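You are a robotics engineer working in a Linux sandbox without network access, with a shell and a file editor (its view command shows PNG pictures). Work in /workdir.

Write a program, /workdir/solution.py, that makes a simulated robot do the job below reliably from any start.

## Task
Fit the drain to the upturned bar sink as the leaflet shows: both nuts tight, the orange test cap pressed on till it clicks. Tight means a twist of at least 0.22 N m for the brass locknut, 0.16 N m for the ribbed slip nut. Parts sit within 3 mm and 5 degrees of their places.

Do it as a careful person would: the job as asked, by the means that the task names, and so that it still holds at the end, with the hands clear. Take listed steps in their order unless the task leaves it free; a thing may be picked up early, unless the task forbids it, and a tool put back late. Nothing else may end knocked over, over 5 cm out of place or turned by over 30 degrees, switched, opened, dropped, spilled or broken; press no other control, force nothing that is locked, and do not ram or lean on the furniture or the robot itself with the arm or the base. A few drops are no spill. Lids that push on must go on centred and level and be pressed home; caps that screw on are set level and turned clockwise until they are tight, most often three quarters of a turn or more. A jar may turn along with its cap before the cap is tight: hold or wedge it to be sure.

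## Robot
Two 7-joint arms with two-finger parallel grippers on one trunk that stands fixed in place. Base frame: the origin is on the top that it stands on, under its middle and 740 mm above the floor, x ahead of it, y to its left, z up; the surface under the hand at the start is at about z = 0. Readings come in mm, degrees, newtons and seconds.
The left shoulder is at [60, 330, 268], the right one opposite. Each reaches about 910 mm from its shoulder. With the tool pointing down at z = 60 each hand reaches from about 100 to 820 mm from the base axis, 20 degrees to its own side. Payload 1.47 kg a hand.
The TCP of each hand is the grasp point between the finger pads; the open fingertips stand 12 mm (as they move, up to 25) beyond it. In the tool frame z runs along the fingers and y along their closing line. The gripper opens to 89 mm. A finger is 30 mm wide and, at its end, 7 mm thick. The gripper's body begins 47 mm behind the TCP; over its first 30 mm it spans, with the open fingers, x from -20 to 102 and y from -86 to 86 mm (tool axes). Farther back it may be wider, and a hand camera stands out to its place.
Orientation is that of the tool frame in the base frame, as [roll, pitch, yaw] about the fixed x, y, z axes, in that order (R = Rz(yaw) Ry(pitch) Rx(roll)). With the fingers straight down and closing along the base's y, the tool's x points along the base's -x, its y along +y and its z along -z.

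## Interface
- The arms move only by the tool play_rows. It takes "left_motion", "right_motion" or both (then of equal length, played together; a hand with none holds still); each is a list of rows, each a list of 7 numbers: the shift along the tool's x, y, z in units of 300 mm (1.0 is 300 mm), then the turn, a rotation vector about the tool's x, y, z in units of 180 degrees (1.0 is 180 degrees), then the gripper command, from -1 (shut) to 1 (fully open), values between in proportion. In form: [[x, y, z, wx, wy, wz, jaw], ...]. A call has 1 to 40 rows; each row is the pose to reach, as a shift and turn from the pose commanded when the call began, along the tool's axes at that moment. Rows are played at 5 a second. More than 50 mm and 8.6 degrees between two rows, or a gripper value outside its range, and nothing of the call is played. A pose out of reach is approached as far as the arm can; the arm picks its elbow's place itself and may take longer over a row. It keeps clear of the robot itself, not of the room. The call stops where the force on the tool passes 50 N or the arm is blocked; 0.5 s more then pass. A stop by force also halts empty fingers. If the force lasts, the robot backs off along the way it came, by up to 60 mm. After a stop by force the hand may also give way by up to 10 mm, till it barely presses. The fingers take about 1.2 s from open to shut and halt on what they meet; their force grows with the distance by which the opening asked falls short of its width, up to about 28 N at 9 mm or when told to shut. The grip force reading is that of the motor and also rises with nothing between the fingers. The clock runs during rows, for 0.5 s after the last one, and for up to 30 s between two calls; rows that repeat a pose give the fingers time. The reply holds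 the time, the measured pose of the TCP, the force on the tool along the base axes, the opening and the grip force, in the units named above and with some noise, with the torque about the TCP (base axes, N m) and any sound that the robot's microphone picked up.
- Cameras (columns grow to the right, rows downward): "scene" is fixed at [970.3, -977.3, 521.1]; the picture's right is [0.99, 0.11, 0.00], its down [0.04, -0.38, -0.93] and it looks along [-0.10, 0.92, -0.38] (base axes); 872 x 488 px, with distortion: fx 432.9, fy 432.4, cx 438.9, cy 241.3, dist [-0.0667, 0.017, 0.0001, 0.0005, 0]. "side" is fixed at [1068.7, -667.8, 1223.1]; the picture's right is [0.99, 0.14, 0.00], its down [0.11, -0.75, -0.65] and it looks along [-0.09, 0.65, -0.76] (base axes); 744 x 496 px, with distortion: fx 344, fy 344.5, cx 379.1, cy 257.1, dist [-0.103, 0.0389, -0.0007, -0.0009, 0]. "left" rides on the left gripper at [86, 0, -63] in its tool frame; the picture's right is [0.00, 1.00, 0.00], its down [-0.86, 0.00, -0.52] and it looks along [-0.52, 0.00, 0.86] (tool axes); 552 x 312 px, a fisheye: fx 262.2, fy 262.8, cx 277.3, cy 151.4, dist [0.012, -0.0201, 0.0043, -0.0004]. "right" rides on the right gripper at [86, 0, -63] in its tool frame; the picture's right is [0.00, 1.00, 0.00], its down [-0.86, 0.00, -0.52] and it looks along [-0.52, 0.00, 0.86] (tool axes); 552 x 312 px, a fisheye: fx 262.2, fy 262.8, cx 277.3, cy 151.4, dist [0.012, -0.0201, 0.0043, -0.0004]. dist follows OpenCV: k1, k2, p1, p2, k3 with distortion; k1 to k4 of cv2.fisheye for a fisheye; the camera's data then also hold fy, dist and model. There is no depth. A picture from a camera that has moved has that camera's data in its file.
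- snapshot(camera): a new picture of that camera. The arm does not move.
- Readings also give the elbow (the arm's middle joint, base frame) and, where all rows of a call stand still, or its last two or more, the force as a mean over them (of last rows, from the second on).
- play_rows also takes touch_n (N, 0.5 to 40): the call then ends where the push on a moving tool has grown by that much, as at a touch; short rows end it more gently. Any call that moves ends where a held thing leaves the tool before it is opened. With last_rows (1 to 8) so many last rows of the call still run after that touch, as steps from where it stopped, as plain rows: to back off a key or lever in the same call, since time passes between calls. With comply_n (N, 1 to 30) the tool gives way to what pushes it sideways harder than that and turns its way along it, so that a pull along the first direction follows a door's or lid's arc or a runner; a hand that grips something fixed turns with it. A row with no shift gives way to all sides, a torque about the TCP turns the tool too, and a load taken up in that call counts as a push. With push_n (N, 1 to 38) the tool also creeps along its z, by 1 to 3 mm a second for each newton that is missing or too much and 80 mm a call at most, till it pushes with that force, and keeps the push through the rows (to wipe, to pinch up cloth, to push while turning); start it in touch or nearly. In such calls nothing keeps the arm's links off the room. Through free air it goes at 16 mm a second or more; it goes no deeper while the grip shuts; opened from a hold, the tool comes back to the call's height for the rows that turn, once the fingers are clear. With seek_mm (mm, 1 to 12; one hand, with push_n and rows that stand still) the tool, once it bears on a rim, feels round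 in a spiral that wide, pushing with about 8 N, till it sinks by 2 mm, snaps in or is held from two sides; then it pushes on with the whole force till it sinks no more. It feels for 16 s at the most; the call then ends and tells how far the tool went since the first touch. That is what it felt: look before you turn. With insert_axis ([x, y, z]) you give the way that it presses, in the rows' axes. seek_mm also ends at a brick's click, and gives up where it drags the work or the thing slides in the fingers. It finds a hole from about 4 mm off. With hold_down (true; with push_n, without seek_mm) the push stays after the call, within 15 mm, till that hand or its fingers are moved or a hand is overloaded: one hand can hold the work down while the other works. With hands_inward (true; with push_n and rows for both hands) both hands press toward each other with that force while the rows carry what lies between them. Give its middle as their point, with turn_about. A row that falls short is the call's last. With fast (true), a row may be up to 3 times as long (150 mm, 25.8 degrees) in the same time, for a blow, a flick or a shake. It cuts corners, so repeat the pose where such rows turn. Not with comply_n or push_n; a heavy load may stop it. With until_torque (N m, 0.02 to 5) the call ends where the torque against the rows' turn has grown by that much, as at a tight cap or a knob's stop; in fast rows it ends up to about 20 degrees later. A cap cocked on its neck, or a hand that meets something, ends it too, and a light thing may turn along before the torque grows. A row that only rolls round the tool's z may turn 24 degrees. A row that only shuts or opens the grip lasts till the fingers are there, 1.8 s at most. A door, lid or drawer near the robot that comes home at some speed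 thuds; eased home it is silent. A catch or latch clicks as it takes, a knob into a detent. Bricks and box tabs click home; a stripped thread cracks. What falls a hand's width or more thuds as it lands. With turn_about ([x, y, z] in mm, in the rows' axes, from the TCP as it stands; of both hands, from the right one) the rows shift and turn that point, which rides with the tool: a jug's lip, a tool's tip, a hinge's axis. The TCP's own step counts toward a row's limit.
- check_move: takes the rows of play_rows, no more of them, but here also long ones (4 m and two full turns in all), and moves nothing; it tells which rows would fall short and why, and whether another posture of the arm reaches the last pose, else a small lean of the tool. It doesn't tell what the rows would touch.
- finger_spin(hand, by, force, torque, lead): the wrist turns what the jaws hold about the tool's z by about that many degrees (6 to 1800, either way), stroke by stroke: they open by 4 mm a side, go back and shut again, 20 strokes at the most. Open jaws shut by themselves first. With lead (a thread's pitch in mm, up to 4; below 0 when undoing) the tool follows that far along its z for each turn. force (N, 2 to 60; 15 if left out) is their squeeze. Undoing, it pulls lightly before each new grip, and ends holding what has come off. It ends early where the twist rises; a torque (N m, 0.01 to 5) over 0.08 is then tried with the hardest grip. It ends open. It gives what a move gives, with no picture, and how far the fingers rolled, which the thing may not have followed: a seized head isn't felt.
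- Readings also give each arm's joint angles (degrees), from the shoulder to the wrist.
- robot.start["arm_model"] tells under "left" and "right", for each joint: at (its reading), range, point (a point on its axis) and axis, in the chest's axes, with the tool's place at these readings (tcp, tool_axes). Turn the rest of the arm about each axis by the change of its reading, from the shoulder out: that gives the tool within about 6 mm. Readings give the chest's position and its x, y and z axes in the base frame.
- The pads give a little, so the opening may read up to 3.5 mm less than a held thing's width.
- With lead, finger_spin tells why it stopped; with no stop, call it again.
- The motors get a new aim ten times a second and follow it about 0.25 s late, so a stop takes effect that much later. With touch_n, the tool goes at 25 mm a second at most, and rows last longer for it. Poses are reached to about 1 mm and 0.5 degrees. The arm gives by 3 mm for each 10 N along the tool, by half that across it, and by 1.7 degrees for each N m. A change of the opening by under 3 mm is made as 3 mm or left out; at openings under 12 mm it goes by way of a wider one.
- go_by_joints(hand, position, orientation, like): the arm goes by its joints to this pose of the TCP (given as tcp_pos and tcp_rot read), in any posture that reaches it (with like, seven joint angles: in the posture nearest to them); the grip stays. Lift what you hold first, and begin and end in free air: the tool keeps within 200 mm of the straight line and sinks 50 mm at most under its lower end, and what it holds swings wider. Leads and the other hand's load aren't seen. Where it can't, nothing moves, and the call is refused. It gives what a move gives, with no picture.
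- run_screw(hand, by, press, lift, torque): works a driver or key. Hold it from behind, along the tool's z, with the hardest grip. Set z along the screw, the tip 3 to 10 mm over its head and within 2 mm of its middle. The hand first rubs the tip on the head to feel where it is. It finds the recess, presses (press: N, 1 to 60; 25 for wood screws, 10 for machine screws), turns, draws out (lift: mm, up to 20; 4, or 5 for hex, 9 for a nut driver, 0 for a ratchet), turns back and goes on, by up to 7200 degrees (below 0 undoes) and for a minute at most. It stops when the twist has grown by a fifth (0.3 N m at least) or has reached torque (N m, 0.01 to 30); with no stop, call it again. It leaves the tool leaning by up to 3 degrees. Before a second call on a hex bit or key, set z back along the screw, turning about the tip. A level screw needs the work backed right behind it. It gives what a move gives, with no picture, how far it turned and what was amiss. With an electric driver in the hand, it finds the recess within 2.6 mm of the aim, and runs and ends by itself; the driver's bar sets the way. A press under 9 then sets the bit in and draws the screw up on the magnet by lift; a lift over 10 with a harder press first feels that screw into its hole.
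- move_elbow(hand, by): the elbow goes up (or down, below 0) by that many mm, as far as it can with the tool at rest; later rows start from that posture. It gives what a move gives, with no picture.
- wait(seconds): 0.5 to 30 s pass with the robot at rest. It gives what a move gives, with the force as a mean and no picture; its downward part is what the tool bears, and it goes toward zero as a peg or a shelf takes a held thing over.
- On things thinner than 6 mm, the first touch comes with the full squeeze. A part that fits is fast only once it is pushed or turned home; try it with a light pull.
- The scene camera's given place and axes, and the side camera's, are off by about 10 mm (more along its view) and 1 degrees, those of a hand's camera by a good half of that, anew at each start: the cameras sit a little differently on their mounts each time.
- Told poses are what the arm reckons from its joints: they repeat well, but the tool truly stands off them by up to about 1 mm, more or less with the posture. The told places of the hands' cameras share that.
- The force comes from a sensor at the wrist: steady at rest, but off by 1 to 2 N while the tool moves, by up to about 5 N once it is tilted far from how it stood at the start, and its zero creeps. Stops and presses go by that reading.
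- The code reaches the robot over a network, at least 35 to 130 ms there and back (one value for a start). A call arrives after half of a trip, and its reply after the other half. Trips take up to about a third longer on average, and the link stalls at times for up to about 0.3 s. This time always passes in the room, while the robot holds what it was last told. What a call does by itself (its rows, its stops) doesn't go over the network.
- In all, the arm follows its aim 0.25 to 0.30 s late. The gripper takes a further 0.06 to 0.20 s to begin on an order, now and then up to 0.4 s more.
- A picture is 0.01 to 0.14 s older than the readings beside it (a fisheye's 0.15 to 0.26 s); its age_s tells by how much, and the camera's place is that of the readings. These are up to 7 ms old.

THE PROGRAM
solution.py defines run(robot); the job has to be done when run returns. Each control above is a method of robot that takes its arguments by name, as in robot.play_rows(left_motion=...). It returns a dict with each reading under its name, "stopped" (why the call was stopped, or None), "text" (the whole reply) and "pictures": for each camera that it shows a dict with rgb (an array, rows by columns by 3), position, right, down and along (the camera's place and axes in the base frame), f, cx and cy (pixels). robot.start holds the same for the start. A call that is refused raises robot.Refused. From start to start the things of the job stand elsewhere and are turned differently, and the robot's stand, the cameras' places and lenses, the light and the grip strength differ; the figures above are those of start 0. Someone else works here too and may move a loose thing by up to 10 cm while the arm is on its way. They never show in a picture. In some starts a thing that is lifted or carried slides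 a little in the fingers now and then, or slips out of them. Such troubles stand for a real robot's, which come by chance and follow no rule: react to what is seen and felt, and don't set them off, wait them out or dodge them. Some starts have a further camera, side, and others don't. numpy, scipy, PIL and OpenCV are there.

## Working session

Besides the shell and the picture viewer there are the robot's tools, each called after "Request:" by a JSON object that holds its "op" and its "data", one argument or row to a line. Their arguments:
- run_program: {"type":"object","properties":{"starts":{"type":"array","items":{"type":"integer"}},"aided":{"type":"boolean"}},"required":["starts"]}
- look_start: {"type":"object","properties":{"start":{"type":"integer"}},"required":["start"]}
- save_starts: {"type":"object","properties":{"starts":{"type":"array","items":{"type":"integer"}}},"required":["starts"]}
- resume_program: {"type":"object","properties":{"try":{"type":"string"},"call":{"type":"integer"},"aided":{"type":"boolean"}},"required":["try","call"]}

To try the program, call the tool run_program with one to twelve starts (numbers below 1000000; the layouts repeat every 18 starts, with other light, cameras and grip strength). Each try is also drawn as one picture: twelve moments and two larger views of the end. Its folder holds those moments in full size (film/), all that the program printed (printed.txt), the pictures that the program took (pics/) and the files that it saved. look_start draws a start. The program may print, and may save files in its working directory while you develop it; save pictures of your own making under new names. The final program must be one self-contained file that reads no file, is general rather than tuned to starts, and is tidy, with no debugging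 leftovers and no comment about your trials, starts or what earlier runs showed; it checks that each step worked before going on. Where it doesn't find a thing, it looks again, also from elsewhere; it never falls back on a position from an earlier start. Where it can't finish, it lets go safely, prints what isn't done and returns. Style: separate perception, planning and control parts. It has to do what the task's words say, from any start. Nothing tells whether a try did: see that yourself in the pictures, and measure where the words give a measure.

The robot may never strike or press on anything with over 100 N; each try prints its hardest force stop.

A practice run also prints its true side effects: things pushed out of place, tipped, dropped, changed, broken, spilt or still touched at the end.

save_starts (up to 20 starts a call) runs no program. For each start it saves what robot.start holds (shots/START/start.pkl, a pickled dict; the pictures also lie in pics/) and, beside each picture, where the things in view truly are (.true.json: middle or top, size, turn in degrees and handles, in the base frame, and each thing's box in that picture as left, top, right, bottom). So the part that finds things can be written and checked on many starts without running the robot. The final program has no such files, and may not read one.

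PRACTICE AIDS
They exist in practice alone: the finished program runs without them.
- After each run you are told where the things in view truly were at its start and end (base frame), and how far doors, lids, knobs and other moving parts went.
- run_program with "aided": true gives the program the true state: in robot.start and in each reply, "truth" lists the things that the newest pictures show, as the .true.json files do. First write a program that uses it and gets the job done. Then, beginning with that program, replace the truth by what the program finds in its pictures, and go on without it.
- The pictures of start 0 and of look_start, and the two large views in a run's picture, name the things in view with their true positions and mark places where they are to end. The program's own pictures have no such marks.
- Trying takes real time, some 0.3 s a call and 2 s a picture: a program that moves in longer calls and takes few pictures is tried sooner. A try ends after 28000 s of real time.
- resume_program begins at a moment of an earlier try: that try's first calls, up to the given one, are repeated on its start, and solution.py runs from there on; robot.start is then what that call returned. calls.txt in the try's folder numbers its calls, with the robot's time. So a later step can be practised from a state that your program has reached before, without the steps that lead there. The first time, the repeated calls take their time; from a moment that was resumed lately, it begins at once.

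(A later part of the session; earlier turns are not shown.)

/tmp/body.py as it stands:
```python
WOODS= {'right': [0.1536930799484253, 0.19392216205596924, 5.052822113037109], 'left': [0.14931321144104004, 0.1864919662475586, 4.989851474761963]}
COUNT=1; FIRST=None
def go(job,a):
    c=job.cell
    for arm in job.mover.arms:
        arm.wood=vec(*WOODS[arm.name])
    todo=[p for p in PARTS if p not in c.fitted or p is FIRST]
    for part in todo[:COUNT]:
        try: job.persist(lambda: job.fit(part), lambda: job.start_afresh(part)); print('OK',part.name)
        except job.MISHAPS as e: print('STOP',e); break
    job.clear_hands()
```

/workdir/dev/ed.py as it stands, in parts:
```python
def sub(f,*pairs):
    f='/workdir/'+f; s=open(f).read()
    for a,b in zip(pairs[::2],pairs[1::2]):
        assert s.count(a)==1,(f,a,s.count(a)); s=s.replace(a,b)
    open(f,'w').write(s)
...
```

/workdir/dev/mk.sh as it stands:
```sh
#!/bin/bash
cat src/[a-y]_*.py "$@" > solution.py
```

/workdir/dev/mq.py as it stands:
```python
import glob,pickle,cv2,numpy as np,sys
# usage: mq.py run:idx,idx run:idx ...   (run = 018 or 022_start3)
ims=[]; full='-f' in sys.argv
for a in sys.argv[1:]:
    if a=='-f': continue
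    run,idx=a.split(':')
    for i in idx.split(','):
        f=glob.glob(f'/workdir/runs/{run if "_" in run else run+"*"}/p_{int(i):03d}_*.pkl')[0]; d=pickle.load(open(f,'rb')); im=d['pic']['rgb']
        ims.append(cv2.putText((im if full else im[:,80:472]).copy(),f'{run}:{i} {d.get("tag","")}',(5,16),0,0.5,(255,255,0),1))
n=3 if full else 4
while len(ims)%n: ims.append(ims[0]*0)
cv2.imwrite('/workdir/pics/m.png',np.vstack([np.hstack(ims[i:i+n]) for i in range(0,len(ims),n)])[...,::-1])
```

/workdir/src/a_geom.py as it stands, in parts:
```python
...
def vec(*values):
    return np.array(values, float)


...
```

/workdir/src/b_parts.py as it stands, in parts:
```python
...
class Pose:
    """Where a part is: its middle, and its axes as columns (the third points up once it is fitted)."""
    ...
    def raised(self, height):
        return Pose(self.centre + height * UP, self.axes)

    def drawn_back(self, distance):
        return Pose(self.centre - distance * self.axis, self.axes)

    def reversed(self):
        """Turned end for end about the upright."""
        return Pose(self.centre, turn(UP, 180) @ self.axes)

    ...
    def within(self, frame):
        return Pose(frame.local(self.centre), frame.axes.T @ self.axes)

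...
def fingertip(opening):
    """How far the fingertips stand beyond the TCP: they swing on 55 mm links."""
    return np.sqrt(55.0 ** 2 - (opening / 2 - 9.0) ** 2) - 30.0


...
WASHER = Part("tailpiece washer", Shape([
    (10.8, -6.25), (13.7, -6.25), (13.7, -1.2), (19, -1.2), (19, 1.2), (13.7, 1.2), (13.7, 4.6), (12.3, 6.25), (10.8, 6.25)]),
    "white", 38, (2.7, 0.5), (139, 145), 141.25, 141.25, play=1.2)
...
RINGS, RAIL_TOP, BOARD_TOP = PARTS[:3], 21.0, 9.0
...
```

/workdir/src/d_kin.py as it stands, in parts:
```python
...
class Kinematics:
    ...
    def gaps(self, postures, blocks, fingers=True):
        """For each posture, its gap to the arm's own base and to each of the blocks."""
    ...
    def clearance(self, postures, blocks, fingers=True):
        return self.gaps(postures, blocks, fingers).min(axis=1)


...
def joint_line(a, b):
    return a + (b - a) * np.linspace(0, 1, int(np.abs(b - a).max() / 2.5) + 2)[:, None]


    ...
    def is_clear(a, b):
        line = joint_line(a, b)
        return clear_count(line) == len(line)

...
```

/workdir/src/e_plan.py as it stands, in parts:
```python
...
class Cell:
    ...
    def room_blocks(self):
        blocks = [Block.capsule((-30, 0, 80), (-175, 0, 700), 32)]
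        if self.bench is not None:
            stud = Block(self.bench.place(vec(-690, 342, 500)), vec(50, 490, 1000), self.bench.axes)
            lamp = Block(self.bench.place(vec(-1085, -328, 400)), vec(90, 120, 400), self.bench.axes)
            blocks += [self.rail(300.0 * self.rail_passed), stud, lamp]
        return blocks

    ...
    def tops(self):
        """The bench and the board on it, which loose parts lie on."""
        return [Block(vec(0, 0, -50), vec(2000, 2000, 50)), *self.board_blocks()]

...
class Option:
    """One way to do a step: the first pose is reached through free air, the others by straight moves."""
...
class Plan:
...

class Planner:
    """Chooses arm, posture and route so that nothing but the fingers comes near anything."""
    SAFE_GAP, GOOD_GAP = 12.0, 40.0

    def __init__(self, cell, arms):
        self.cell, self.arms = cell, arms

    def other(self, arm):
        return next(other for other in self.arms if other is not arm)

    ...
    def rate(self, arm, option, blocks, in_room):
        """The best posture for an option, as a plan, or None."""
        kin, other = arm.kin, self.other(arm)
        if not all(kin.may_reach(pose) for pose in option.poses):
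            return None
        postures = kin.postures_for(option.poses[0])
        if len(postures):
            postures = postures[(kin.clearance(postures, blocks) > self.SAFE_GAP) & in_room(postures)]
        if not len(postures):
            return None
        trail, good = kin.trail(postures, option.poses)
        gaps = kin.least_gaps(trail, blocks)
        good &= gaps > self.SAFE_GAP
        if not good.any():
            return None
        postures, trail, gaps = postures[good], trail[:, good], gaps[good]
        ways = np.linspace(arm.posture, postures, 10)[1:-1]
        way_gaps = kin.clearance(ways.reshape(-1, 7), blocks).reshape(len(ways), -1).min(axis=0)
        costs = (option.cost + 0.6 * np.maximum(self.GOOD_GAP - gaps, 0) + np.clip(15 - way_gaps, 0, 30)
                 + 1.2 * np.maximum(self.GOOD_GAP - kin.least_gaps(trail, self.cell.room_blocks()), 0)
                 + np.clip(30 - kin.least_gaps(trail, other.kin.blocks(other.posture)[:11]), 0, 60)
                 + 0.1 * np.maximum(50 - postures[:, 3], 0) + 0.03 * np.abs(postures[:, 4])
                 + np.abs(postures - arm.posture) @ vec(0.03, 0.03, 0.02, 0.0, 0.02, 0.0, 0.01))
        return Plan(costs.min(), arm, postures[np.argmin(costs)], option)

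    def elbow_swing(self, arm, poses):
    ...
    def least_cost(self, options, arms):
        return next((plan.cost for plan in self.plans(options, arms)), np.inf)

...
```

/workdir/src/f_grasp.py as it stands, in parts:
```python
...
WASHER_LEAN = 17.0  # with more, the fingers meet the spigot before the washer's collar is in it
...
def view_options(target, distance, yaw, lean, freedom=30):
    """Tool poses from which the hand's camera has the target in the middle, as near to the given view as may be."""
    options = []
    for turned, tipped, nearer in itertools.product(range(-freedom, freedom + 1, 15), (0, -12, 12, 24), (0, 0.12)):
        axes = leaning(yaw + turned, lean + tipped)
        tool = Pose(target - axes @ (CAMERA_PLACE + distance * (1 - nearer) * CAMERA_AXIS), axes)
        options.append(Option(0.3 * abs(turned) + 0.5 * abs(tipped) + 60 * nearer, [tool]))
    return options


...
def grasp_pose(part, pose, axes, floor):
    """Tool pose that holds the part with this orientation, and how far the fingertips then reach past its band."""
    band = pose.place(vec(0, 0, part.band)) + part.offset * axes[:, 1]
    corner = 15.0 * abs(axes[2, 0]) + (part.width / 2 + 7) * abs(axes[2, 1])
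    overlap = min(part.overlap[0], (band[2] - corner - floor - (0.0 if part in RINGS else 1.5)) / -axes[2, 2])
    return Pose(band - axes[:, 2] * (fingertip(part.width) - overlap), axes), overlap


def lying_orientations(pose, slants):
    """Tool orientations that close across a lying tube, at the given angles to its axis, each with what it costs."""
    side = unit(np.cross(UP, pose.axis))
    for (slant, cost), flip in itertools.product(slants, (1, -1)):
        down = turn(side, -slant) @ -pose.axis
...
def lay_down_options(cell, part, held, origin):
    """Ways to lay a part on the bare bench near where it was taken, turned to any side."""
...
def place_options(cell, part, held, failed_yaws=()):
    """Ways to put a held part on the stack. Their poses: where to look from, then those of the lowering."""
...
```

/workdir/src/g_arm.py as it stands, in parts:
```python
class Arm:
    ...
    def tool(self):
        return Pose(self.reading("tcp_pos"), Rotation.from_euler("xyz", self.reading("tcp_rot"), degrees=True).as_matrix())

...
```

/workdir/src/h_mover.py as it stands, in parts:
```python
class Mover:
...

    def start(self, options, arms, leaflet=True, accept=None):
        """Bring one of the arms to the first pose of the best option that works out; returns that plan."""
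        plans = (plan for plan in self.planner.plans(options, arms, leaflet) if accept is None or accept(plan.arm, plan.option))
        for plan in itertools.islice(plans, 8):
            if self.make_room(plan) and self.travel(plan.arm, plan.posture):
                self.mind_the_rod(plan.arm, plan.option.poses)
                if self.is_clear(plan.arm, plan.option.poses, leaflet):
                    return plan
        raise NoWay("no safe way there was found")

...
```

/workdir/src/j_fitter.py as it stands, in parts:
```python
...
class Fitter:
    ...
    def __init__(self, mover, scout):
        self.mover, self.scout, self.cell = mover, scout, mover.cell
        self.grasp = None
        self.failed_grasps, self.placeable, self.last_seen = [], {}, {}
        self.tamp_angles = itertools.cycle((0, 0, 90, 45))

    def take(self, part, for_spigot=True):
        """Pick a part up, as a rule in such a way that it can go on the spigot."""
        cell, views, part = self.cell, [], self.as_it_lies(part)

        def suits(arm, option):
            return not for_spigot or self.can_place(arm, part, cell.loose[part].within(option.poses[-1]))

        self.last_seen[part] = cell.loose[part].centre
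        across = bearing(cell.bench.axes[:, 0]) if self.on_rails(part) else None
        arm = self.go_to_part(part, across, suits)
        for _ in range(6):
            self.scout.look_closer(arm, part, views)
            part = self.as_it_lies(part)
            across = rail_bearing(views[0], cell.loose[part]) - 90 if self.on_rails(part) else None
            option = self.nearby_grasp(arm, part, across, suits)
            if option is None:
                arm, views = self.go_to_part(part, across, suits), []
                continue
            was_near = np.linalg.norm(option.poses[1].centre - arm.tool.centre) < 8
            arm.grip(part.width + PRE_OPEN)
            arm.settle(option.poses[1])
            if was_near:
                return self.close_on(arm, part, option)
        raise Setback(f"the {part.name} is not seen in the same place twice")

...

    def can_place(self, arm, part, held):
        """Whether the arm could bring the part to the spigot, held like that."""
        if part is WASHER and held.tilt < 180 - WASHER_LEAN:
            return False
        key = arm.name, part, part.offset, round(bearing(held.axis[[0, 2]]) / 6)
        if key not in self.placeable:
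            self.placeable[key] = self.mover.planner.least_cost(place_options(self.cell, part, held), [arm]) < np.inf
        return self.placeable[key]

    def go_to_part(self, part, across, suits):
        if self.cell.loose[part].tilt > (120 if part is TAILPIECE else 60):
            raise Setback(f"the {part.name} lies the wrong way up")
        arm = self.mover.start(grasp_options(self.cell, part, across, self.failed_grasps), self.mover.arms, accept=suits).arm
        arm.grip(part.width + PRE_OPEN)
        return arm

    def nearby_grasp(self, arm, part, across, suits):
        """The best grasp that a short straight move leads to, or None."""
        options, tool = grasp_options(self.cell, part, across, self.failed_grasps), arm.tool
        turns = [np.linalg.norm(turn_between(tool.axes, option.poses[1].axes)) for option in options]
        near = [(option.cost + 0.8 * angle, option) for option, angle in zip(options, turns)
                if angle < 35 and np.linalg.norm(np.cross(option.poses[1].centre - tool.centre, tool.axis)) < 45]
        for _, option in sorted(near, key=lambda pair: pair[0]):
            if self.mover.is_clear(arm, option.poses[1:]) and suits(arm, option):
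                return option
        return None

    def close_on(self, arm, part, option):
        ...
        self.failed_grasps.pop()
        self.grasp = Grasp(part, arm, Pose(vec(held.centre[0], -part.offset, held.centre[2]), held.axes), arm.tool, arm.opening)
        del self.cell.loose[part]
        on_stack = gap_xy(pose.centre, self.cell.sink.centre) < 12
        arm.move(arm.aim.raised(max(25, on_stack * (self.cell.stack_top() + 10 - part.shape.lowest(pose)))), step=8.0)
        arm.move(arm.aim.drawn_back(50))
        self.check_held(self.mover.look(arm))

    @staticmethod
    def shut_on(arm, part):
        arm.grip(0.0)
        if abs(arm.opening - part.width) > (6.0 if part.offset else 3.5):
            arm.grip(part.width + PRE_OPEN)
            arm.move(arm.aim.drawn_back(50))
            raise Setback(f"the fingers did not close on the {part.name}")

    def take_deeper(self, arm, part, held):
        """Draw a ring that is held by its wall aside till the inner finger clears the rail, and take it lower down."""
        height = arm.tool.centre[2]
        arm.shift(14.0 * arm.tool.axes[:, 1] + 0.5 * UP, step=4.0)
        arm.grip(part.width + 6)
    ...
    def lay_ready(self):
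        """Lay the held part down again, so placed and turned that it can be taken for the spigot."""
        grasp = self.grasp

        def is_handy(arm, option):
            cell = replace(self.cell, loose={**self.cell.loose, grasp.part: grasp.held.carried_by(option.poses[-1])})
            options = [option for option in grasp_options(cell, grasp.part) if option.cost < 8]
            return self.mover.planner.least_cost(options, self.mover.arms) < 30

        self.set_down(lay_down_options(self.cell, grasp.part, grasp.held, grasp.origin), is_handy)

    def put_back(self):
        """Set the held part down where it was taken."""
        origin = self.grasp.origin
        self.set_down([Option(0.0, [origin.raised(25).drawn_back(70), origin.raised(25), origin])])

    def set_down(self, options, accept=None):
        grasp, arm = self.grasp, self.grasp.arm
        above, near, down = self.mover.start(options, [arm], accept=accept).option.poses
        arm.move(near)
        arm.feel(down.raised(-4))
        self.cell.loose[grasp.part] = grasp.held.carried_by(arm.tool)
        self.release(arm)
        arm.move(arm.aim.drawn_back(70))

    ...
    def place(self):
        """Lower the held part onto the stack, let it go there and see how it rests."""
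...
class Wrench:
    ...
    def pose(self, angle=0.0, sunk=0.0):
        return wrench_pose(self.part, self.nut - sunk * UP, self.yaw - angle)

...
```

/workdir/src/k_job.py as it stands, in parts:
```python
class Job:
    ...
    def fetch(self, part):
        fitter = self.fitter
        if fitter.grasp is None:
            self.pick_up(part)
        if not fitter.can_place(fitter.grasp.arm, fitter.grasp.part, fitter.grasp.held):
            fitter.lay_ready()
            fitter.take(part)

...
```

```bash
cd /workdir; cat dev/ed.py; cat > /tmp/e4.py <<'EOF'
exec(open('/workdir/dev/ed.py').read())
sub('h_mover','''    @staticmethod
    def follow_leg(arm, waypoint):
        start = arm.posture
        count = int(np.abs(waypoint - start)[:6].max() / 40) + 1
''','''    def follow_leg(self, arm, waypoint):
        """Go in steps short enough to leave the arm no choice of way; whether it kept to them."""
        start = arm.posture
        by_the_rod = arm.kin.clearance(joint_line(start, waypoint), self.cell.room_blocks()[1:] or self.cell.tops()).min() < 50
        count = int(np.abs(waypoint - start).max() / (25 if by_the_rod else 42)) + 1
''')
sub('h_mover','''    def start(self, options, arms, leaflet=True, accept=None):
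        """Bring one of the arms to the first pose of the best option that works out; returns that plan."""
        plans = (plan for plan in self.planner.plans(options, arms, leaflet) if accept is None or accept(plan.arm, plan.option))
        for plan in itertools.islice(plans, 8):
''','''    def start(self, options, arms, leaflet=True, surcharge=None):
        """Bring one of the arms to the first pose of the best option that works out; returns that plan."""
        plans = self.planner.plans(options, arms, leaflet)
        for plan in itertools.islice(surcharged(plans, surcharge) if surcharge else plans, 8):
''')
sub('e_plan','''class Planner:
''','''def surcharged(plans, surcharge):
    """Reorders plans that come best first, by what each makes the following step cost; endless costs drop out."""
    waiting = []
    for plan in plans:
        while waiting and waiting[-1].cost <= plan.cost:
            yield waiting.pop()
        plan.cost += surcharge(plan.arm, plan.option)
        waiting = sorted(waiting + [plan] * bool(plan.cost < np.inf), key=lambda plan: -plan.cost)
    yield from reversed(waiting)


class Planner:
''')
sub('e_plan','''                 + np.abs(postures - arm.posture) @ vec(0.03, 0.03, 0.02, 0.0, 0.02, 0.0, 0.01))
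''','''                 + np.abs(postures - arm.posture) @ vec(0.03, 0.03, 0.02, 0.0, 0.02, 0.0, 0.01)
                 + 0.15 * np.maximum(np.abs(postures - arm.posture)[:, :3] - 100, 0).sum(axis=1))
''')
sub('f_grasp','(0, -12, 12, 24), (0, 0.12))','(0, -12, 12, -24, 24), (0, 0.12))')
sub('f_grasp','''    """Tool pose that holds the part with this orientation, and how far the fingertips then reach past its band."""
    band = pose.place(vec(0, 0, part.band)) + part.offset * axes[:, 1]
    corner = 15.0 * abs(axes[2, 0]) + (part.width / 2 + 7) * abs(axes[2, 1])
    overlap = min(part.overlap[0], (band[2] - corner - floor - (0.0 if part in RINGS else 1.5)) / -axes[2, 2])
    return Pose(band - axes[:, 2] * (fingertip(part.width) - overlap), axes), overlap
''','''    """Tool pose that holds the part with this orientation, and how far the fingertips then reach past its band.

    Leaning fingers meet the floor with one corner; where that leaves too little hold, the part is taken nearer to it.
    """
    band, slope = pose.place(vec(0, 0, part.band)) + part.offset * axes[:, 1], axes[2, 0]
    room = band[2] - floor - (0.0 if part in RINGS else 1.5) - 15.0 * abs(slope) - (part.width / 2 + 7) * abs(axes[2, 1])
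    lacking = (part.overlap[1] + 1.2) * -axes[2, 2] - room
    aside = np.clip(lacking / abs(slope), 0, 7) if abs(slope) > 0.15 and pose.tilt < 60 and not part.offset else 0.0
    overlap = min(part.overlap[0], (room + aside * abs(slope)) / -axes[2, 2])
    return Pose(band - axes @ vec(-aside * np.sign(slope), 0, fingertip(part.width) - overlap), axes), overlap
''')
sub('j_fitter','''        def suits(arm, option):
            return not for_spigot or self.can_place(arm, part, cell.loose[part].within(option.poses[-1]))
''','''        def surcharge(arm, option):
            return self.placing_cost(arm, part, cell.loose[part].within(option.poses[-1])) if for_spigot else 0.0
''')
s=open('/workdir/src/j_fitter.py').read()
s=s.replace('across, suits)','across, surcharge)').replace('accept=suits','surcharge=surcharge').replace('self.placeable','self.placing_costs')
open('/workdir/src/j_fitter.py','w').write(s)
sub('j_fitter','''    def can_place(self, arm, part, held):
        """Whether the arm could bring the part to the spigot, held like that."""
        if part is WASHER and held.tilt < 180 - WASHER_LEAN:
            return False
''','''    def placing_cost(self, arm, part, held):
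        """How awkward it is for the arm to bring the part to the spigot, held like that; endless where it cannot."""
        if part is WASHER and held.tilt < 180 - WASHER_LEAN:
            return np.inf
''')
sub('j_fitter','''self.mover.planner.least_cost(place_options(self.cell, part, held), [arm]) < np.inf
''','''max(self.mover.planner.least_cost(place_options(self.cell, part, held), [arm]) - 10, 0)
''')
sub('j_fitter','''        near = [(option.cost + 0.8 * angle, option) for option, angle in zip(options, turns)
                if angle < 35 and np.linalg.norm(np.cross(option.poses[1].centre - tool.centre, tool.axis)) < 45]
        for _, option in sorted(near, key=lambda pair: pair[0]):
            if self.mover.is_clear(arm, option.poses[1:]) and suits(arm, option):
                return option
        return None
''','''        near = [Plan(option.cost + 0.8 * angle, arm, arm.posture, option) for option, angle in zip(options, turns)
                if angle < 35 and np.linalg.norm(np.cross(option.poses[1].centre - tool.centre, tool.axis)) < 45]
        clear = (plan for plan in sorted(near, key=lambda plan: plan.cost) if self.mover.is_clear(arm, plan.option.poses[1:]))
        return next((plan.option for plan in surcharged(clear, surcharge)), None)
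''')
sub('j_fitter','''        def is_handy(arm, option):
''','''        def unless_handy(arm, option):
''')
sub('j_fitter','''            return self.mover.planner.least_cost(options, self.mover.arms) < 30
''','''            return 0.0 if self.mover.planner.least_cost(options, self.mover.arms) < 30 else np.inf
''')
sub('j_fitter','grasp.origin), is_handy)','grasp.origin), unless_handy)')
sub('j_fitter','def set_down(self, options, accept=None):','def set_down(self, options, surcharge=None):')
sub('j_fitter','[arm], accept=accept)','[arm], surcharge=surcharge)')
sub('j_fitter','''        """Set the held part down where it was taken."""
        origin = self.grasp.origin
        self.set_down([Option(0.0, [origin.raised(25).drawn_back(70), origin.raised(25), origin])])
''','''        """Set the held part down where it was taken, or else near there."""
        grasp, origin = self.grasp, self.grasp.origin
        back = Option(0.0, [origin.raised(25).drawn_back(70), origin.raised(25), origin])
        self.set_down([back] + lay_down_options(self.cell, grasp.part, grasp.held, origin))
''')
sub('k_job','''        if not fitter.can_place(fitter.grasp.arm, fitter.grasp.part, fitter.grasp.held):
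''','''        if fitter.placing_cost(fitter.grasp.arm, fitter.grasp.part, fitter.grasp.held) == np.inf:
''')
EOF
python /tmp/e4.py; grep -n "can_place\|accept\|suits" src/* dev/trace.py dev/fake.py; cat dev/fake.py
```

```text
def sub(f,*pairs):
    f='/workdir/'+f; s=open(f).read()
    for a,b in zip(pairs[::2],pairs[1::2]):
        assert s.count(a)==1,(f,a,s.count(a)); s=s.replace(a,b)
    open(f,'w').write(s)
def cut(f,a,b,new):
    f='/workdir/'+f; s=open(f).read(); assert s.count(a)==1,(a,s.count(a)); i=s.index(a); j=s.index(b,i+1) if b else len(s); open(f,'w').write(s[:i]+new+s[j:])
src/h_mover.py:16:    def start(self, options, arms, leaflet=True, accept=None):
src/h_mover.py:18:        plans = (plan for plan in self.planner.plans(options, arms, leaflet) if accept is None or accept(plan.arm, plan.option))
src/j_fitter.py:27:        def suits(arm, option):
src/j_fitter.py:28:            return not for_spigot or self.can_place(arm, part, cell.loose[part].within(option.poses[-1]))
src/j_fitter.py:32:        arm = self.go_to_part(part, across, suits)
src/j_fitter.py:37:            option = self.nearby_grasp(arm, part, across, suits)
src/j_fitter.py:39:                arm, views = self.go_to_part(part, across, suits), []
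src/j_fitter.py:55:        """The part with the grip that suits it: flat on a top, the thin friction ring can be had only by its wall."""
src/j_fitter.py:60:    def can_place(self, arm, part, held):
src/j_fitter.py:69:    def go_to_part(self, part, across, suits):
src/j_fitter.py:72:        arm = self.mover.start(grasp_options(self.cell, part, across, self.failed_grasps), self.mover.arms, accept=suits).arm
src/j_fitter.py:76:    def nearby_grasp(self, arm, part, across, suits):
src/j_fitter.py:83:            if self.mover.is_clear(arm, option.poses[1:]) and suits(arm, option):
src/j_fitter.py:170:    def set_down(self, options, accept=None):
src/j_fitter.py:172:        above, near, down = self.mover.start(options, [arm], accept=accept).option.poses
src/k_job.py:67:        if not fitter.can_place(fitter.grasp.arm, fitter.grasp.part, fitter.grasp.held):
# kinematic stand-in: runs the job's planning with true poses, no pictures
exec(open('/workdir/dev/lib.py').read()); exec(open('/workdir/dev/aid2.py').read())
import traceback
class FakeRobot:
    class Refused(Exception): pass
    def __init__(s,st):
        s.start=st; s.K={h:Kinematics(st,h) for h in('left','right')}; s.q={h:vec(*st[h+'_joint angles']) for h in s.K}; s.w={h:88.8 for h in s.K}; s.n=0; s.width=0; s.twist=0
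    def reply(s,stopped=None):
        s.n+=1; r={'stopped':stopped,'text':'heard: snap'}
        for h,k in s.K.items():
            p=k.pose(s.q[h]); r.update({h+'_tcp_pos':p.centre,h+'_tcp_rot':Rotation.from_matrix(p.axes).as_euler('xyz',degrees=True),h+'_joint angles':s.q[h],h+'_width':s.w[h],h+'_ft_force':[0,0,0],h+'_wrist_torque':[0,0,0]})
        return r
    def wait(s,**k): return s.reply()
    def go_by_joints(s,hand,like,**k): s.q[hand]=vec(*like); return s.reply()
    def play_rows(s,**k):
        h='left' if 'left_motion' in k else 'right'; K=s.K[h]; p0=K.pose(s.q[h]); last=np.zeros(6)
        for row in k[h+'_motion']:
            row=vec(*row); g=p0.nudged(np.concatenate([row[:3]*300,row[3:6]*180]),p0.axes); q=s.q[h][None]
            for _ in range(6): q,e=K.step_to(q,g)
            if e[0]>1: print('   UNREACHED'); return s.reply('reach')
            s.q[h]=q[0]; s.w[h]=max((row[6]+1)*44.4,s.width if row[6]<-0.99 else 0)
        return s.reply()
LYING={}
def sim(s,verbose=False,lying=None):
    st=start(s); T=truth(s); tc=true_cell(T,s); rob=FakeRobot(st); job=Job(rob); cell=job.cell; t0=time.time(); G=globals()
    if tc.loose[TAILPIECE].tilt>60 and lying is not None: tc.loose[TAILPIECE]=Pose(tc.loose[TAILPIECE].centre,turn(UP,lying)@turn((92,0,0)))
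    Mover.look=lambda m,a:type('V',(),{'tool':a.tool,'wood':0})
    def survey(sc):
        for target,yaw in sc.OVERVIEWS[:2]: sc.view_of([sc.mover.right],vec(*target),640,yaw,31,15)
        cell.sink,cell.leaflet=tc.sink,tc.leaflet; sc.calibrate(sc.mover.right); cell.bench=tc.bench; cell.loose=dict(tc.loose)
    Scout.survey=survey; G['calibrate']=lambda v,sk:(np.zeros(6),sk); G['agreement']=lambda *a:1; rob.width=3
    Scout.spot_parts=lambda *a:None; Scout.check_stack=lambda *a:None; Scout.inspect=lambda sc,v,p,h:cell.fitted.__setitem__(p,Pose(at_height(cell.sink.centre,h))); Fitter.check_held=Fitter.check_grip=lambda *a:None
    def lc(sc,a,p,v): v.append(0); rob.width=p.width
    Scout.look_closer=lc; G['rail_bearing']=lambda v,p:T['rubber gasket']['yaw']; G['fit']=lambda sh,p,*a:p
    Wrench.tighten=lambda *a:True; Wrench.twist_released=lambda w:w.let_go() or 1
    def tt(w,end): O["tt"](w,end); return w.turned>200
    Wrench.turn_to=tt
    def sd(f,p): rob.width=p.width; return O['sd'](f,p)
    Fitter.screw_down=sd; Job.MOST_SETBACKS=0; out=[]
    def stt(m,o,arms,**k):
        t=time.time(); who=traceback.extract_stack()[-2].name
        try: p=O['st'](m,o,arms,**k)
        except Setback: print('  FAIL in',who,len(o),len(list(m.planner.plans(o,arms,k.get('leaflet',True)))),'%.0fs'%(time.time()-t),[a.posture.round() for a in m.arms]); G['LAST']=(m,o,arms,k); raise
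        out.append('%s:%s%.0f/%.0f%s'%(who[:2],p.arm.name[0].upper(),p.cost,p.option.cost,'(%.0fs)'%(time.time()-t) if time.time()-t>5 else ''))
        if verbose: print(who,p.arm.name,'%.0f/%.0f'%(p.cost,p.option.cost),p.posture.round().astype(int),'lean %.0f yaw %.0f'%(180-p.option.poses[-1].tilt,bearing(p.option.poses[0].axes[:,0])),p.option.scope,'%.1fs'%(time.time()-t),rob.n)
        return p
    Mover.start=stt; G['print']=lambda *a,**k:None if str(a[0]).startswith('Fitted') else builtins.print(*a,**k)
    job.run(); print(s,len(job.done),'calls',rob.n,'%.0fs'%(time.time()-t0),' '.join(out[6:])); return job
import builtins
O={'tt':Wrench.turn_to,'sd':Fitter.screw_down,'st':Mover.start}
if __name__=='__main__':
    for a in sys.argv[1:]:
        if a!='-v': sim(int(a.split(':')[0]),'-v' in sys.argv,float(a.split(':')[1]) if ':' in a else None); sys.stdout.flush()Traceback (most recent call last):
  File "/tmp/e4.py", line 2, in <module>
    sub('h_mover','''    @staticmethod
    ~~~^^^^^^^^^^^^^^^^^^^^^^^^^^^^^^^
        def follow_leg(arm, waypoint):
        ^^^^^^^^^^^^^^^^^^^^^^^^^^^^^^
    ...<6 lines>...
            count = int(np.abs(waypoint - start).max() / (25 if by_the_rod else 42)) + 1
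            ^^^^^^^^^^^^^^^^^^^^^^^^^^^^^^^^^^^^^^^^^^^^^^^^^^^^^^^^^^^^^^^^^^^^^^^^^^^^
    ''')
    ^^^^
  File "<string>", line 2, in sub
FileNotFoundError: [Errno 2] No such file or directory: '/workdir/h_mover'
```

```bash
cd /workdir; cat > dev/ed.py <<'EOF'
def _p(f): return '/workdir/'+(f if '/' in f else 'src/'+f+'.py')
def sub(f,*pairs):
    f=_p(f); s=open(f).read()
    for a,b in zip(pairs[::2],pairs[1::2]):
        assert s.count(a)==1,(f,a,s.count(a)); s=s.replace(a,b)
    open(f,'w').write(s)
def cut(f,a,b,new):
    f=_p(f); s=open(f).read(); assert s.count(a)==1,(a,s.count(a)); i=s.index(a); j=s.index(b,i+1) if b else len(s); open(f,'w').write(s[:i]+new+s[j:])
EOF
python /tmp/e4.py && python - <<'EOF'
exec(open('/workdir/dev/ed.py').read())
sub('h_mover','''        by_the_rod = arm.kin.clearance(joint_line(start, waypoint), self.cell.room_blocks()[1:] or self.cell.tops()).min() < 50
        count = int(np.abs(waypoint - start).max() / (25 if by_the_rod else 42)) + 1
''','''        narrow = arm.kin.gaps(joint_line(start, waypoint), self.cell.room_blocks())[:, :-1].min() < 50
        count = int(np.abs(waypoint - start).max() / (25 if narrow else 42)) + 1
''')
EOF
grep -n "can_place\|accept\|suits" src/* dev/trace.py dev/fake.py; nproc; cat dev/lib.py | head -20; dev/mk.sh; for g in "0 1 2" "3 4 5" "6 7 8" "9 10 11" "12 13 14" "15 16 17"; do OMP_NUM_THREADS=1 python dev/fake.py $g > "/tmp/fake_${g%% *}.txt" 2>&1 & done; wait; cat /tmp/fake_*.txt
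```

```text
src/j_fitter.py:55:        """The part with the grip that suits it: flat on a top, the thin friction ring can be had only by its wall."""
2
import sys,pickle,glob,json,time
sys.path.insert(0,'/workdir/dev')
for f in sorted(glob.glob('/workdir/src/[a-y]_*.py')): exec(compile(open(f).read(),f,'exec'))
from cam import start,truth
np.set_printoptions(precision=2,suppress=True,linewidth=200)
def rpy(r): return Rotation.from_euler('xyz', r, degrees=True).as_matrix()
def load(f,hand=None):
    d=pickle.load(open(f,'rb')); r=d['read']; hand=hand or f.split('_')[-1][:-4]
    other='left' if hand=='right' else 'right'
    v=View(d['pic'],Pose(vec(*r[hand+'_tcp_pos']),rpy(r[hand+'_tcp_rot'])),r[hand+'_width'],Kinematics(r,other).blocks(vec(*r[other+'_joint angles']),0) if 'arm_model' in r else ())
    v.tag=d.get('tag'); v.read=r
    v.truth={t['name']:t for t in r.get('truth',[])}
    return v
def draw(view,items,size=150,scale=3,at=None,text=None):
    c=view.project(items[0][1].centre if at is None else at).round().astype(int); h=size//2
    im=cv2.copyMakeBorder(view.image.astype(np.uint8),400,400,400,400,0)[c[1]+400-h:c[1]+400+h,c[0]+400-h:c[0]+400+h]
    im=cv2.resize(im,None,fx=scale,fy=scale,interpolation=cv2.INTER_CUBIC)
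    for k,(sh,po) in enumerate(items):
        o=Outline(sh,po,view,[it for j,it in enumerate(items) if j!=k])
        for p,ou in zip(o.pixels,o.outer):
0 7 calls 290 90s pi:R5/0 vi:L13/12 vi:L17/15 vi:L8/6 vi:L14/10 go:R11/0 pl:R3/0 go:R2/0 pl:R2/0 go:R9/7 pl:R2/0 st:R2/0 go:L12/11 pl:L2/0 go:L23/22(5s) pl:L2/0 go:L12/11(6s) pl:L3/0 st:R23/12 go:L35/22(14s) pl:L3/0 pr:R37/0
1 7 calls 295 86s pi:R5/0 vi:L13/12 vi:L17/15 vi:L7/6 vi:L14/10 go:R14/0 pl:R3/0 go:R3/0 pl:R3/0 go:R15/12 pl:R5/0 st:R4/0 go:L14/11 pl:L12/0 go:L3/0 pl:L4/0 go:L12/11(6s) pl:L3/0 st:R9/0 go:L12/11 pl:L2/0 pr:R3/0
2 7 calls 308 75s pi:R5/0 vi:L17/12 vi:L20/16 vi:L8/6 vi:L18/15 go:R11/0 pl:R2/0 go:R2/0 pl:R2/0 go:R13/10 pl:R2/0 st:R2/0 go:R20/11 pl:R7/0 go:L29/22(6s) pl:L3/0 go:L24/22(6s) pl:L2/0 st:R29/24 go:L24/22 pl:L2/0 pr:R30/0
12 7 calls 295 82s pi:R5/0 vi:L13/12 vi:L15/10 vi:L8/6 vi:L11/9 go:R5/0 pl:R2/0 go:R2/0 pl:R2/0 go:R14/12 pl:R2/0 st:R2/0 go:L46/11(8s) pl:L3/0 go:L13/11 pl:L2/0 go:L14/12(5s) pl:L3/0 st:R29/24(7s) go:R9/0(6s) pl:R3/0 pr:R1/0
13 7 calls 305 104s pi:R5/0 vi:L16/12 vi:L15/10 vi:L10/6 vi:L14/10 go:R19/0 pl:R3/0 go:R3/0 pl:R7/0 go:R9/6 pl:R3/0 st:R3/0 go:L13/11(5s) pl:L5/0 go:R15/11(15s) pl:R2/0 go:L22/22(5s) pl:L9/0 st:R18/12 go:L12/11(5s) pl:L5/0 pr:R4/0
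14 7 calls 293 69s pi:R7/3 vi:L25/16 vi:L23/21 vi:L7/6 vi:L18/15 go:R27/0 pl:R8/0 go:R2/0 pl:R3/0 go:R14/11 pl:R2/0 st:R2/0 go:L60/11(6s) pl:L37/0 go:L23/22 pl:L2/0 go:L24/22 pl:L2/0 st:R25/12 go:L23/22 pl:L3/0 pr:R26/0
15 7 calls 289 81s pi:R5/0 vi:L13/12 vi:L21/16 vi:L8/6 vi:L18/15 go:R13/0 pl:R3/0 go:R3/0 pl:R3/0 go:R14/10 pl:R6/0 st:R4/0 go:L13/11 pl:L4/0 go:L12/11 pl:L8/0 go:L13/11(7s) pl:L4/0 st:R17/12(5s) go:L24/22 pl:L3/0 pr:R21/0
16 7 calls 282 85s pi:R5/0 vi:L13/12 vi:L20/16 vi:L8/6 vi:L18/15 go:R6/0 pl:R3/0 go:R2/0 pl:R2/0 go:R15/13 pl:R2/0 st:R2/0 go:L12/11 pl:L9/0 go:L15/11(8s) pl:L14/0 go:L13/11(9s) pl:L13/0 st:R18/12 go:R7/0 pl:R2/0 pr:R0/0
17 7 calls 275 71s vi:L4/0 vi:L2/0 vi:L1/0 vi:L2/0 go:R4/0 pl:R3/0 go:L4/0 pl:L2/0 go:L7/5 pl:L2/0 st:R3/0 go:L19/1 pl:L3/0 go:R15/11(5s) pl:R3/0 go:L8/0 pl:L2/0 st:R5/0 go:L30/11(5s) pl:L3/0 pr:L1/0
3 7 calls 295 82s pi:R5/0 vi:L14/12 vi:L18/10 vi:L8/6 vi:L11/9 go:R12/0 pl:R3/0 go:R3/0 pl:R7/0 go:R7/3 pl:R4/0 st:R3/0 go:R19/11(6s) pl:R3/0 go:L4/0 pl:L5/0 go:L25/22(8s) pl:L3/0 st:R25/12 go:L13/11 pl:L3/0 pr:R3/0
  FAIL in go_to_part 18 6 4s [array([ 43.,  -2.,   5., 124.,  -5.,  46.,  20.]), array([  72.,   -1., -102.,  105.,   -1.,   75.,    1.])]
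  FAIL in go_to_part 18 6 3s [array([ 43.,  -2.,   5., 124.,  -5.,  46.,  20.]), array([ 41.,  -1., -30., 134., -16.,  50., 112.])]
4 7 calls 302 103s vi:L4/0 vi:L2/0 vi:L1/0 vi:L2/0 go:R5/0 pl:R3/0 go:L13/0 pl:L2/0 go:L15/14 pl:L2/0 st:R3/0 go:R14/11(6s) pl:R3/0 ex:L3/0 ex:L2/0 go:L24/22 se:L12/11(9s) go:R17/2(7s) pl:R3/0 go:L57/11(12s) pl:L3/0 st:R6/0 go:L12/0 pl:L2/0 pr:L0/0
  FAIL in go_to_part 6 7 3s [array([ 30.,   0., -60., 105.,   0.,  75.,  -0.]), array([-133.,  -15.,  165.,  100.,    4.,   66., -149.])]
  FAIL in go_to_part 6 7 2s [array([-107.,    0.,   57.,  105.,   -0.,   75.,    0.]), array([-132.,  -17.,  147.,  114.,   -3.,   55.,  108.])]
5 7 calls 321 70s pi:R5/0 vi:L14/12 vi:L12/10 vi:L8/6 vi:L11/4 go:R13/0 pl:R6/0 go:R3/0 pl:R2/0 go:R11/9 pl:R2/0 st:R2/0 go:L21/2 pl:L26/0 ex:R8/4 ex:L4/0(5s) go:L33/22 se:L17/16 go:L14/6 pl:L5/0 go:L13/11 pl:L3/0 st:R26/12 go:R11/5 pl:R2/0 pr:R0/0
6 7 calls 287 80s pi:R5/0 vi:L13/12 vi:L21/16 vi:L8/6 vi:L18/15 go:R11/0 pl:R3/0 go:R2/0 pl:R2/0 go:R11/9 pl:R2/0 st:R2/0 go:L19/11 pl:L14/0 go:L13/11 pl:L6/0 go:L24/22(8s) pl:L3/0 st:R19/12 go:L12/11(5s) pl:L4/0 pr:R3/0
7 7 calls 260 63s vi:L17/12 vi:L4/0 vi:L1/0 vi:L3/0 go:R2/0 pl:R1/0 go:R2/0 pl:R2/0 go:R10/7 pl:R3/0 st:R2/0 go:R4/0 pl:R3/0 go:L8/6 pl:L4/0 go:L4/1 pl:L9/0 st:R29/24 go:L1/0 pl:L9/0 pr:R3/0
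8 7 calls 290 68s pi:R5/0 vi:L13/12 vi:L17/15 vi:L8/6 vi:L16/10 go:R15/0 pl:R7/0 go:R2/0 pl:R3/0 go:R15/12 pl:R3/0 st:R2/0 go:L12/11 pl:L2/0 go:L3/0 pl:L4/0 go:R6/0 pl:R2/0 st:R20/12 go:L13/11 pl:L3/0 pr:R3/0
9 7 calls 290 72s pi:R5/0 vi:L13/12 vi:L16/15 vi:L8/6 vi:L14/10 go:R13/0 pl:R3/0 go:R2/0 pl:R2/0 go:R6/3 pl:R2/0 st:R2/0 go:L13/11 pl:L3/0 go:L11/4 pl:L4/0 go:L14/11 pl:L2/0 st:R29/12 go:L13/11 pl:L1/0 pr:R3/0
10 7 calls 285 84s pi:R5/0 vi:L13/12 vi:L20/16 vi:L8/6 vi:L18/15 go:R15/0 pl:R3/0 go:R3/0 pl:R7/0 go:R9/6 pl:R3/0 st:R5/0 go:R26/11(12s) pl:R3/0 go:L42/4 pl:L5/0 go:L12/11 pl:L2/0 st:R27/12 go:L12/11(5s) pl:L3/0 pr:R3/0
11 7 calls 280 72s pi:R5/0 vi:L13/12 vi:L17/15 vi:L7/6 vi:L14/10 go:R11/0 pl:R2/0 go:R2/0 pl:R2/0 go:R15/14 pl:R2/0 st:R2/0 go:L13/11 pl:L2/0 go:L23/22 pl:L4/0 go:L12/11(5s) pl:L2/0 st:R21/12 go:L16/11 pl:L2/0 pr:R2/0
```

```bash
cd /workdir; grep -n "" runs/050_start117/log.txt | sed -n '/p2[4-9] /p;/p3[0-3] /p' | cut -c1-230 | head -50; cat dev/res.py; python dev/mq.py 050_start117:26,27,28,29,30,31
```

```text
84:#198 p24 270s find_board ([515.  397.6  -0. ] t0.0 y93, 0.71) 
85:#198 p24 270s note_loose  cap[497 258  14]3 ring[ 520 -338   22]0 iece[403 518  22]86  nut[537 478  20]15 sher[631 464  11]4 knut[ 423 -295   27]0 
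86:#198 p24 270s sight_on_sink ([422.2  88.3 122.4] t44.6 y8 s=0.24) 
87:#198 p24 270s note_loose  cap[497 258  14]3 ring[ 520 -338   22]0 iece[403 518  22]86  nut[537 478  20]15 sher[631 464  11]4 knut[ 423 -295   27]0 sket[ 548 -251   16]18 
88:#199 p24 275s start right c4/1 q[ 154    6 -149  143   14   25  -25] [ 549.  -276.4   38.8] t162.2 y18 
89:#202 p25 277s sight_again rubber gasket [ 551.7 -249.5   19.6] t17.4 y-2 s=1.57| err [ 0.7 -1.5 -0.4] t17 y100.0 
90:#202 p25 277s look_closer [ 551.7 -249.5   19.8] t17.6 y-2 
91:#202 p25 277s nearby_grasp opt c0 [ 552.5 -274.7   42.2] t162.4 y18 
92:#208 p26 282s sight_again rubber gasket [ 551.6 -248.9   19.5] t17.3 y-1 s=1.48| err [ 0.6 -0.9 -0.5] t17 y100.0 
93:#208 p26 282s look_closer [ 551.7 -249.2   19.9] t17.6 y-1 
94:#208 p26 282s nearby_grasp opt c0 [ 552.4 -274.3   42.3] t162.4 y18 
95:#213 p26 290s feel False right [ 552.6 -274.6   42.8] F[-0.4  0.1 -0.3] w26.0 short 0.8 
96:#218 p27 295s sight_held rubber gasket from [ -0.2 -24.2  23.8] ax0.3 to [ -0.4 -23.6  24. ] t179.4 y19 s=1.67 ax0.5 | err [-0.5  0.4  0.7] t18 
97:#221 p27 301s start right c4/0 q[ 165  -29 -113   98  -28   72   88] [484.1  10.7 163.1] t179.4 y-30 
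98:#223 p28 302s sight_held rubber gasket from [ -0.4 -23.6  24. ] ax0.5 to [ -4.4 -23.1  24.2] t177.1 y19 s=1.05 ax2.9 | err [ 8.   2.7 -5.4] t19 
99:#223 p28 302s sight_stack [497.2  30.1 140. ] t0.0 y74 s=0.63| err [ 0.2 -0.9  0. ] t0 y165.0 
100:#230 p28 309s feel True right [488.7   9.1 171.7] F[-0.1  0.2  0.2] w5.6 short 8.3 
101:#230 p28 309s lower True 
102:#234 p29 313s sight_stack [497.2  30.3 140. ] t0.0 y74 s=0.44| err [ 0.2 -0.7  0. ] t0 y165.0 
103:#234 p29 313s sight_on_stack rubber gasket [496.9  30.6 112.1] t17.9 y-48 s=0.91| err [  2.9  -4.4 -18.9] t36 y67.0 
104:#236 p29 317s park True right 
105:#238 p29 320s start left c4/0 q[-148  -51  165   42   19  107   23] [581.7  30.3 222.7] t160.0 y0 
106:#240 p30 322s sight_stack [495.9  30.9 140. ] t0.0 y74 s=0.38| err [-1.1 -0.1  0. ] t0 y165.0 
107:#240 p30 322s sight_on_stack rubber gasket [496.2  30.7 100.5] t0.7 y74 s=0.91| err [  2.2  -4.3 -30.5] t36 y67.0 
108:#240 p30 322s >> Setback: the rubber gasket is not seen on the spigot.
109:#241 p30 324s start left c2/0 q[-147  -50  164   43   20  106   23] [580.5  30.9 222.7] t160.0 y0 
110:#243 p31 325s sight_stack [495.4  31.3 140. ] t0.0 y74 s=0.37| err [-1.6  0.3 -0. ] t0 y165.0 
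111:#243 p31 325s sight_on_stack rubber gasket [495.6  31.1 100.9] t0.5 y74 s=0.84| err [  1.6  -3.9 -30.1] t36 y67.0 
112:#244 p31 327s park True left 
113:#246 p31 331s start right c12/6 q[101 -10 -44 122 -48  53  82] [430.9  30.1 297.1] t144.0 y0 
114:#249 p32 334s find_board ([514.8 397.6  -0. ] t0.0 y93, 0.71) 
115:#249 p32 334s note_loose  cap[497 258  14]3 ring[ 520 -338   22]0 iece[403 518  22]86  nut[537 478  20]15 sher[631 464  11]4 knut[ 423 -295   27]0 
116:#249 p32 334s sight_on_sink ([420.4  87.1 122.7] t46.4 y7 s=0.20) 
117:#249 p32 334s note_loose  cap[497 258  14]3 ring[ 520 -338   22]0 iece[403 518  22]86  nut[537 478  20]15 sher[631 464  11]4 knut[ 423 -295   27]0 
118:#251 p32 339s start right c4/0 q[ 65  27 -38  82   4  56  32] [622.3  29.8 304.3] t156.0 y0 
119:#253 p33 340s find_board ([513.4 397.9  -0. ] t0.0 y93, 0.72) 
120:#253 p33 340s note_loose  cap[497 258  14]3 ring[ 520 -338   22]0 iece[403 518  22]86  nut[537 478  20]15 sher[631 464  11]4 knut[ 423 -295   27]0 
121:#253 p33 340s sight_on_sink ([623.1  53.1 122.6] t48.9 y9 s=0.44, [609.1  61.3  24.5] t43.2 y6 s=0.44) 
122:#253 p33 340s note_loose  cap[497 258  14]3 ring[ 520 -338   22]0 iece[403 518  22]86  nut[537 478  20]15 sher[631 464  11]4 knut[ 423 -295   27]0 
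123:#255 p33 345s start right c3/0 q[ 63 -11  -4 122 -25  59  70] [362.4  32.8 304.4] t156.0 y0 
# res.py RUN PIC body.py : solution.py that restores the job's state as it was at picture PIC; prints the call to resume at
import sys,glob,pickle,re,base64
run,n,body=sys.argv[1],int(sys.argv[2]),sys.argv[3]
fs=sorted(glob.glob(f'/workdir/runs/{run}/p_*.pkl'))[:n]; mounts={}
for f in fs:
    d=pickle.load(open(f,'rb')); mounts[f.split('_')[-1][:-4]]=d['mount']
keep={k:d['read'][k] for k in ('arm_model','chest position','chest axes')}
calls=[l.split()[0] for l in open(f'/workdir/runs/{run}/calls.txt') if 'snapshot' in l]
src=''.join(open(f).read() for f in sorted(glob.glob('/workdir/src/[a-y]_*.py')))+open('/workdir/dev/trace.py').read()
src+='\nSAVED=pickle.loads(__import__("base64").b64decode(%r))\n'%base64.b64encode(pickle.dumps((keep,mounts,d['state'],d['read'].get('truth',[]))))+'''
def restore(robot):
    keep,mounts,s,truth=SAVED; robot.start.update(keep); global SPY
    SPY=Spy(robot); SPY.T={**{t['name']:t for t in truth},**SPY.T}; job=SPY.job=Job(SPY); c=job.cell; P=lambda p:p and Pose(*p)
    c.bench,c.leaflet,c.sink,c.board=(P(s[k]) for k in ('bench','leaflet','sink','board')); c.loose={PARTS[k]:P(p) for k,p in s['loose'].items()}; c.fitted={PARTS[k]:P(p) for k,p in s['fitted'].items()}
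    c.unhooked=True; c.rail_passed=job.mover.left.kin.clearance(job.mover.left.posture[None],[c.rail(300.0)])[0]>20
    for a in job.mover.arms: a.mount=mounts.get(a.name)
    a=getattr(job.mover,%r)
    if s['grasp']: p=PARTS[s['grasp'][0]]; job.fitter.grasp=Grasp(p,a,P(s['grasp'][1]),a.tool,a.opening); a.asked_opening=0.0
    return job,a
def tr(p):
    t=SPY.T[NAMES.get(p,p)]; return '%%s t%%s y%%s'%%(t['centre'],t['tilt'],t['yaw'])
def run(robot): go(*restore(robot))
'''%fs[-1].split('_')[-1][:-4]+open(body).read()
open('/workdir/solution.py','w').write(src); print('call',calls[n-1])
```

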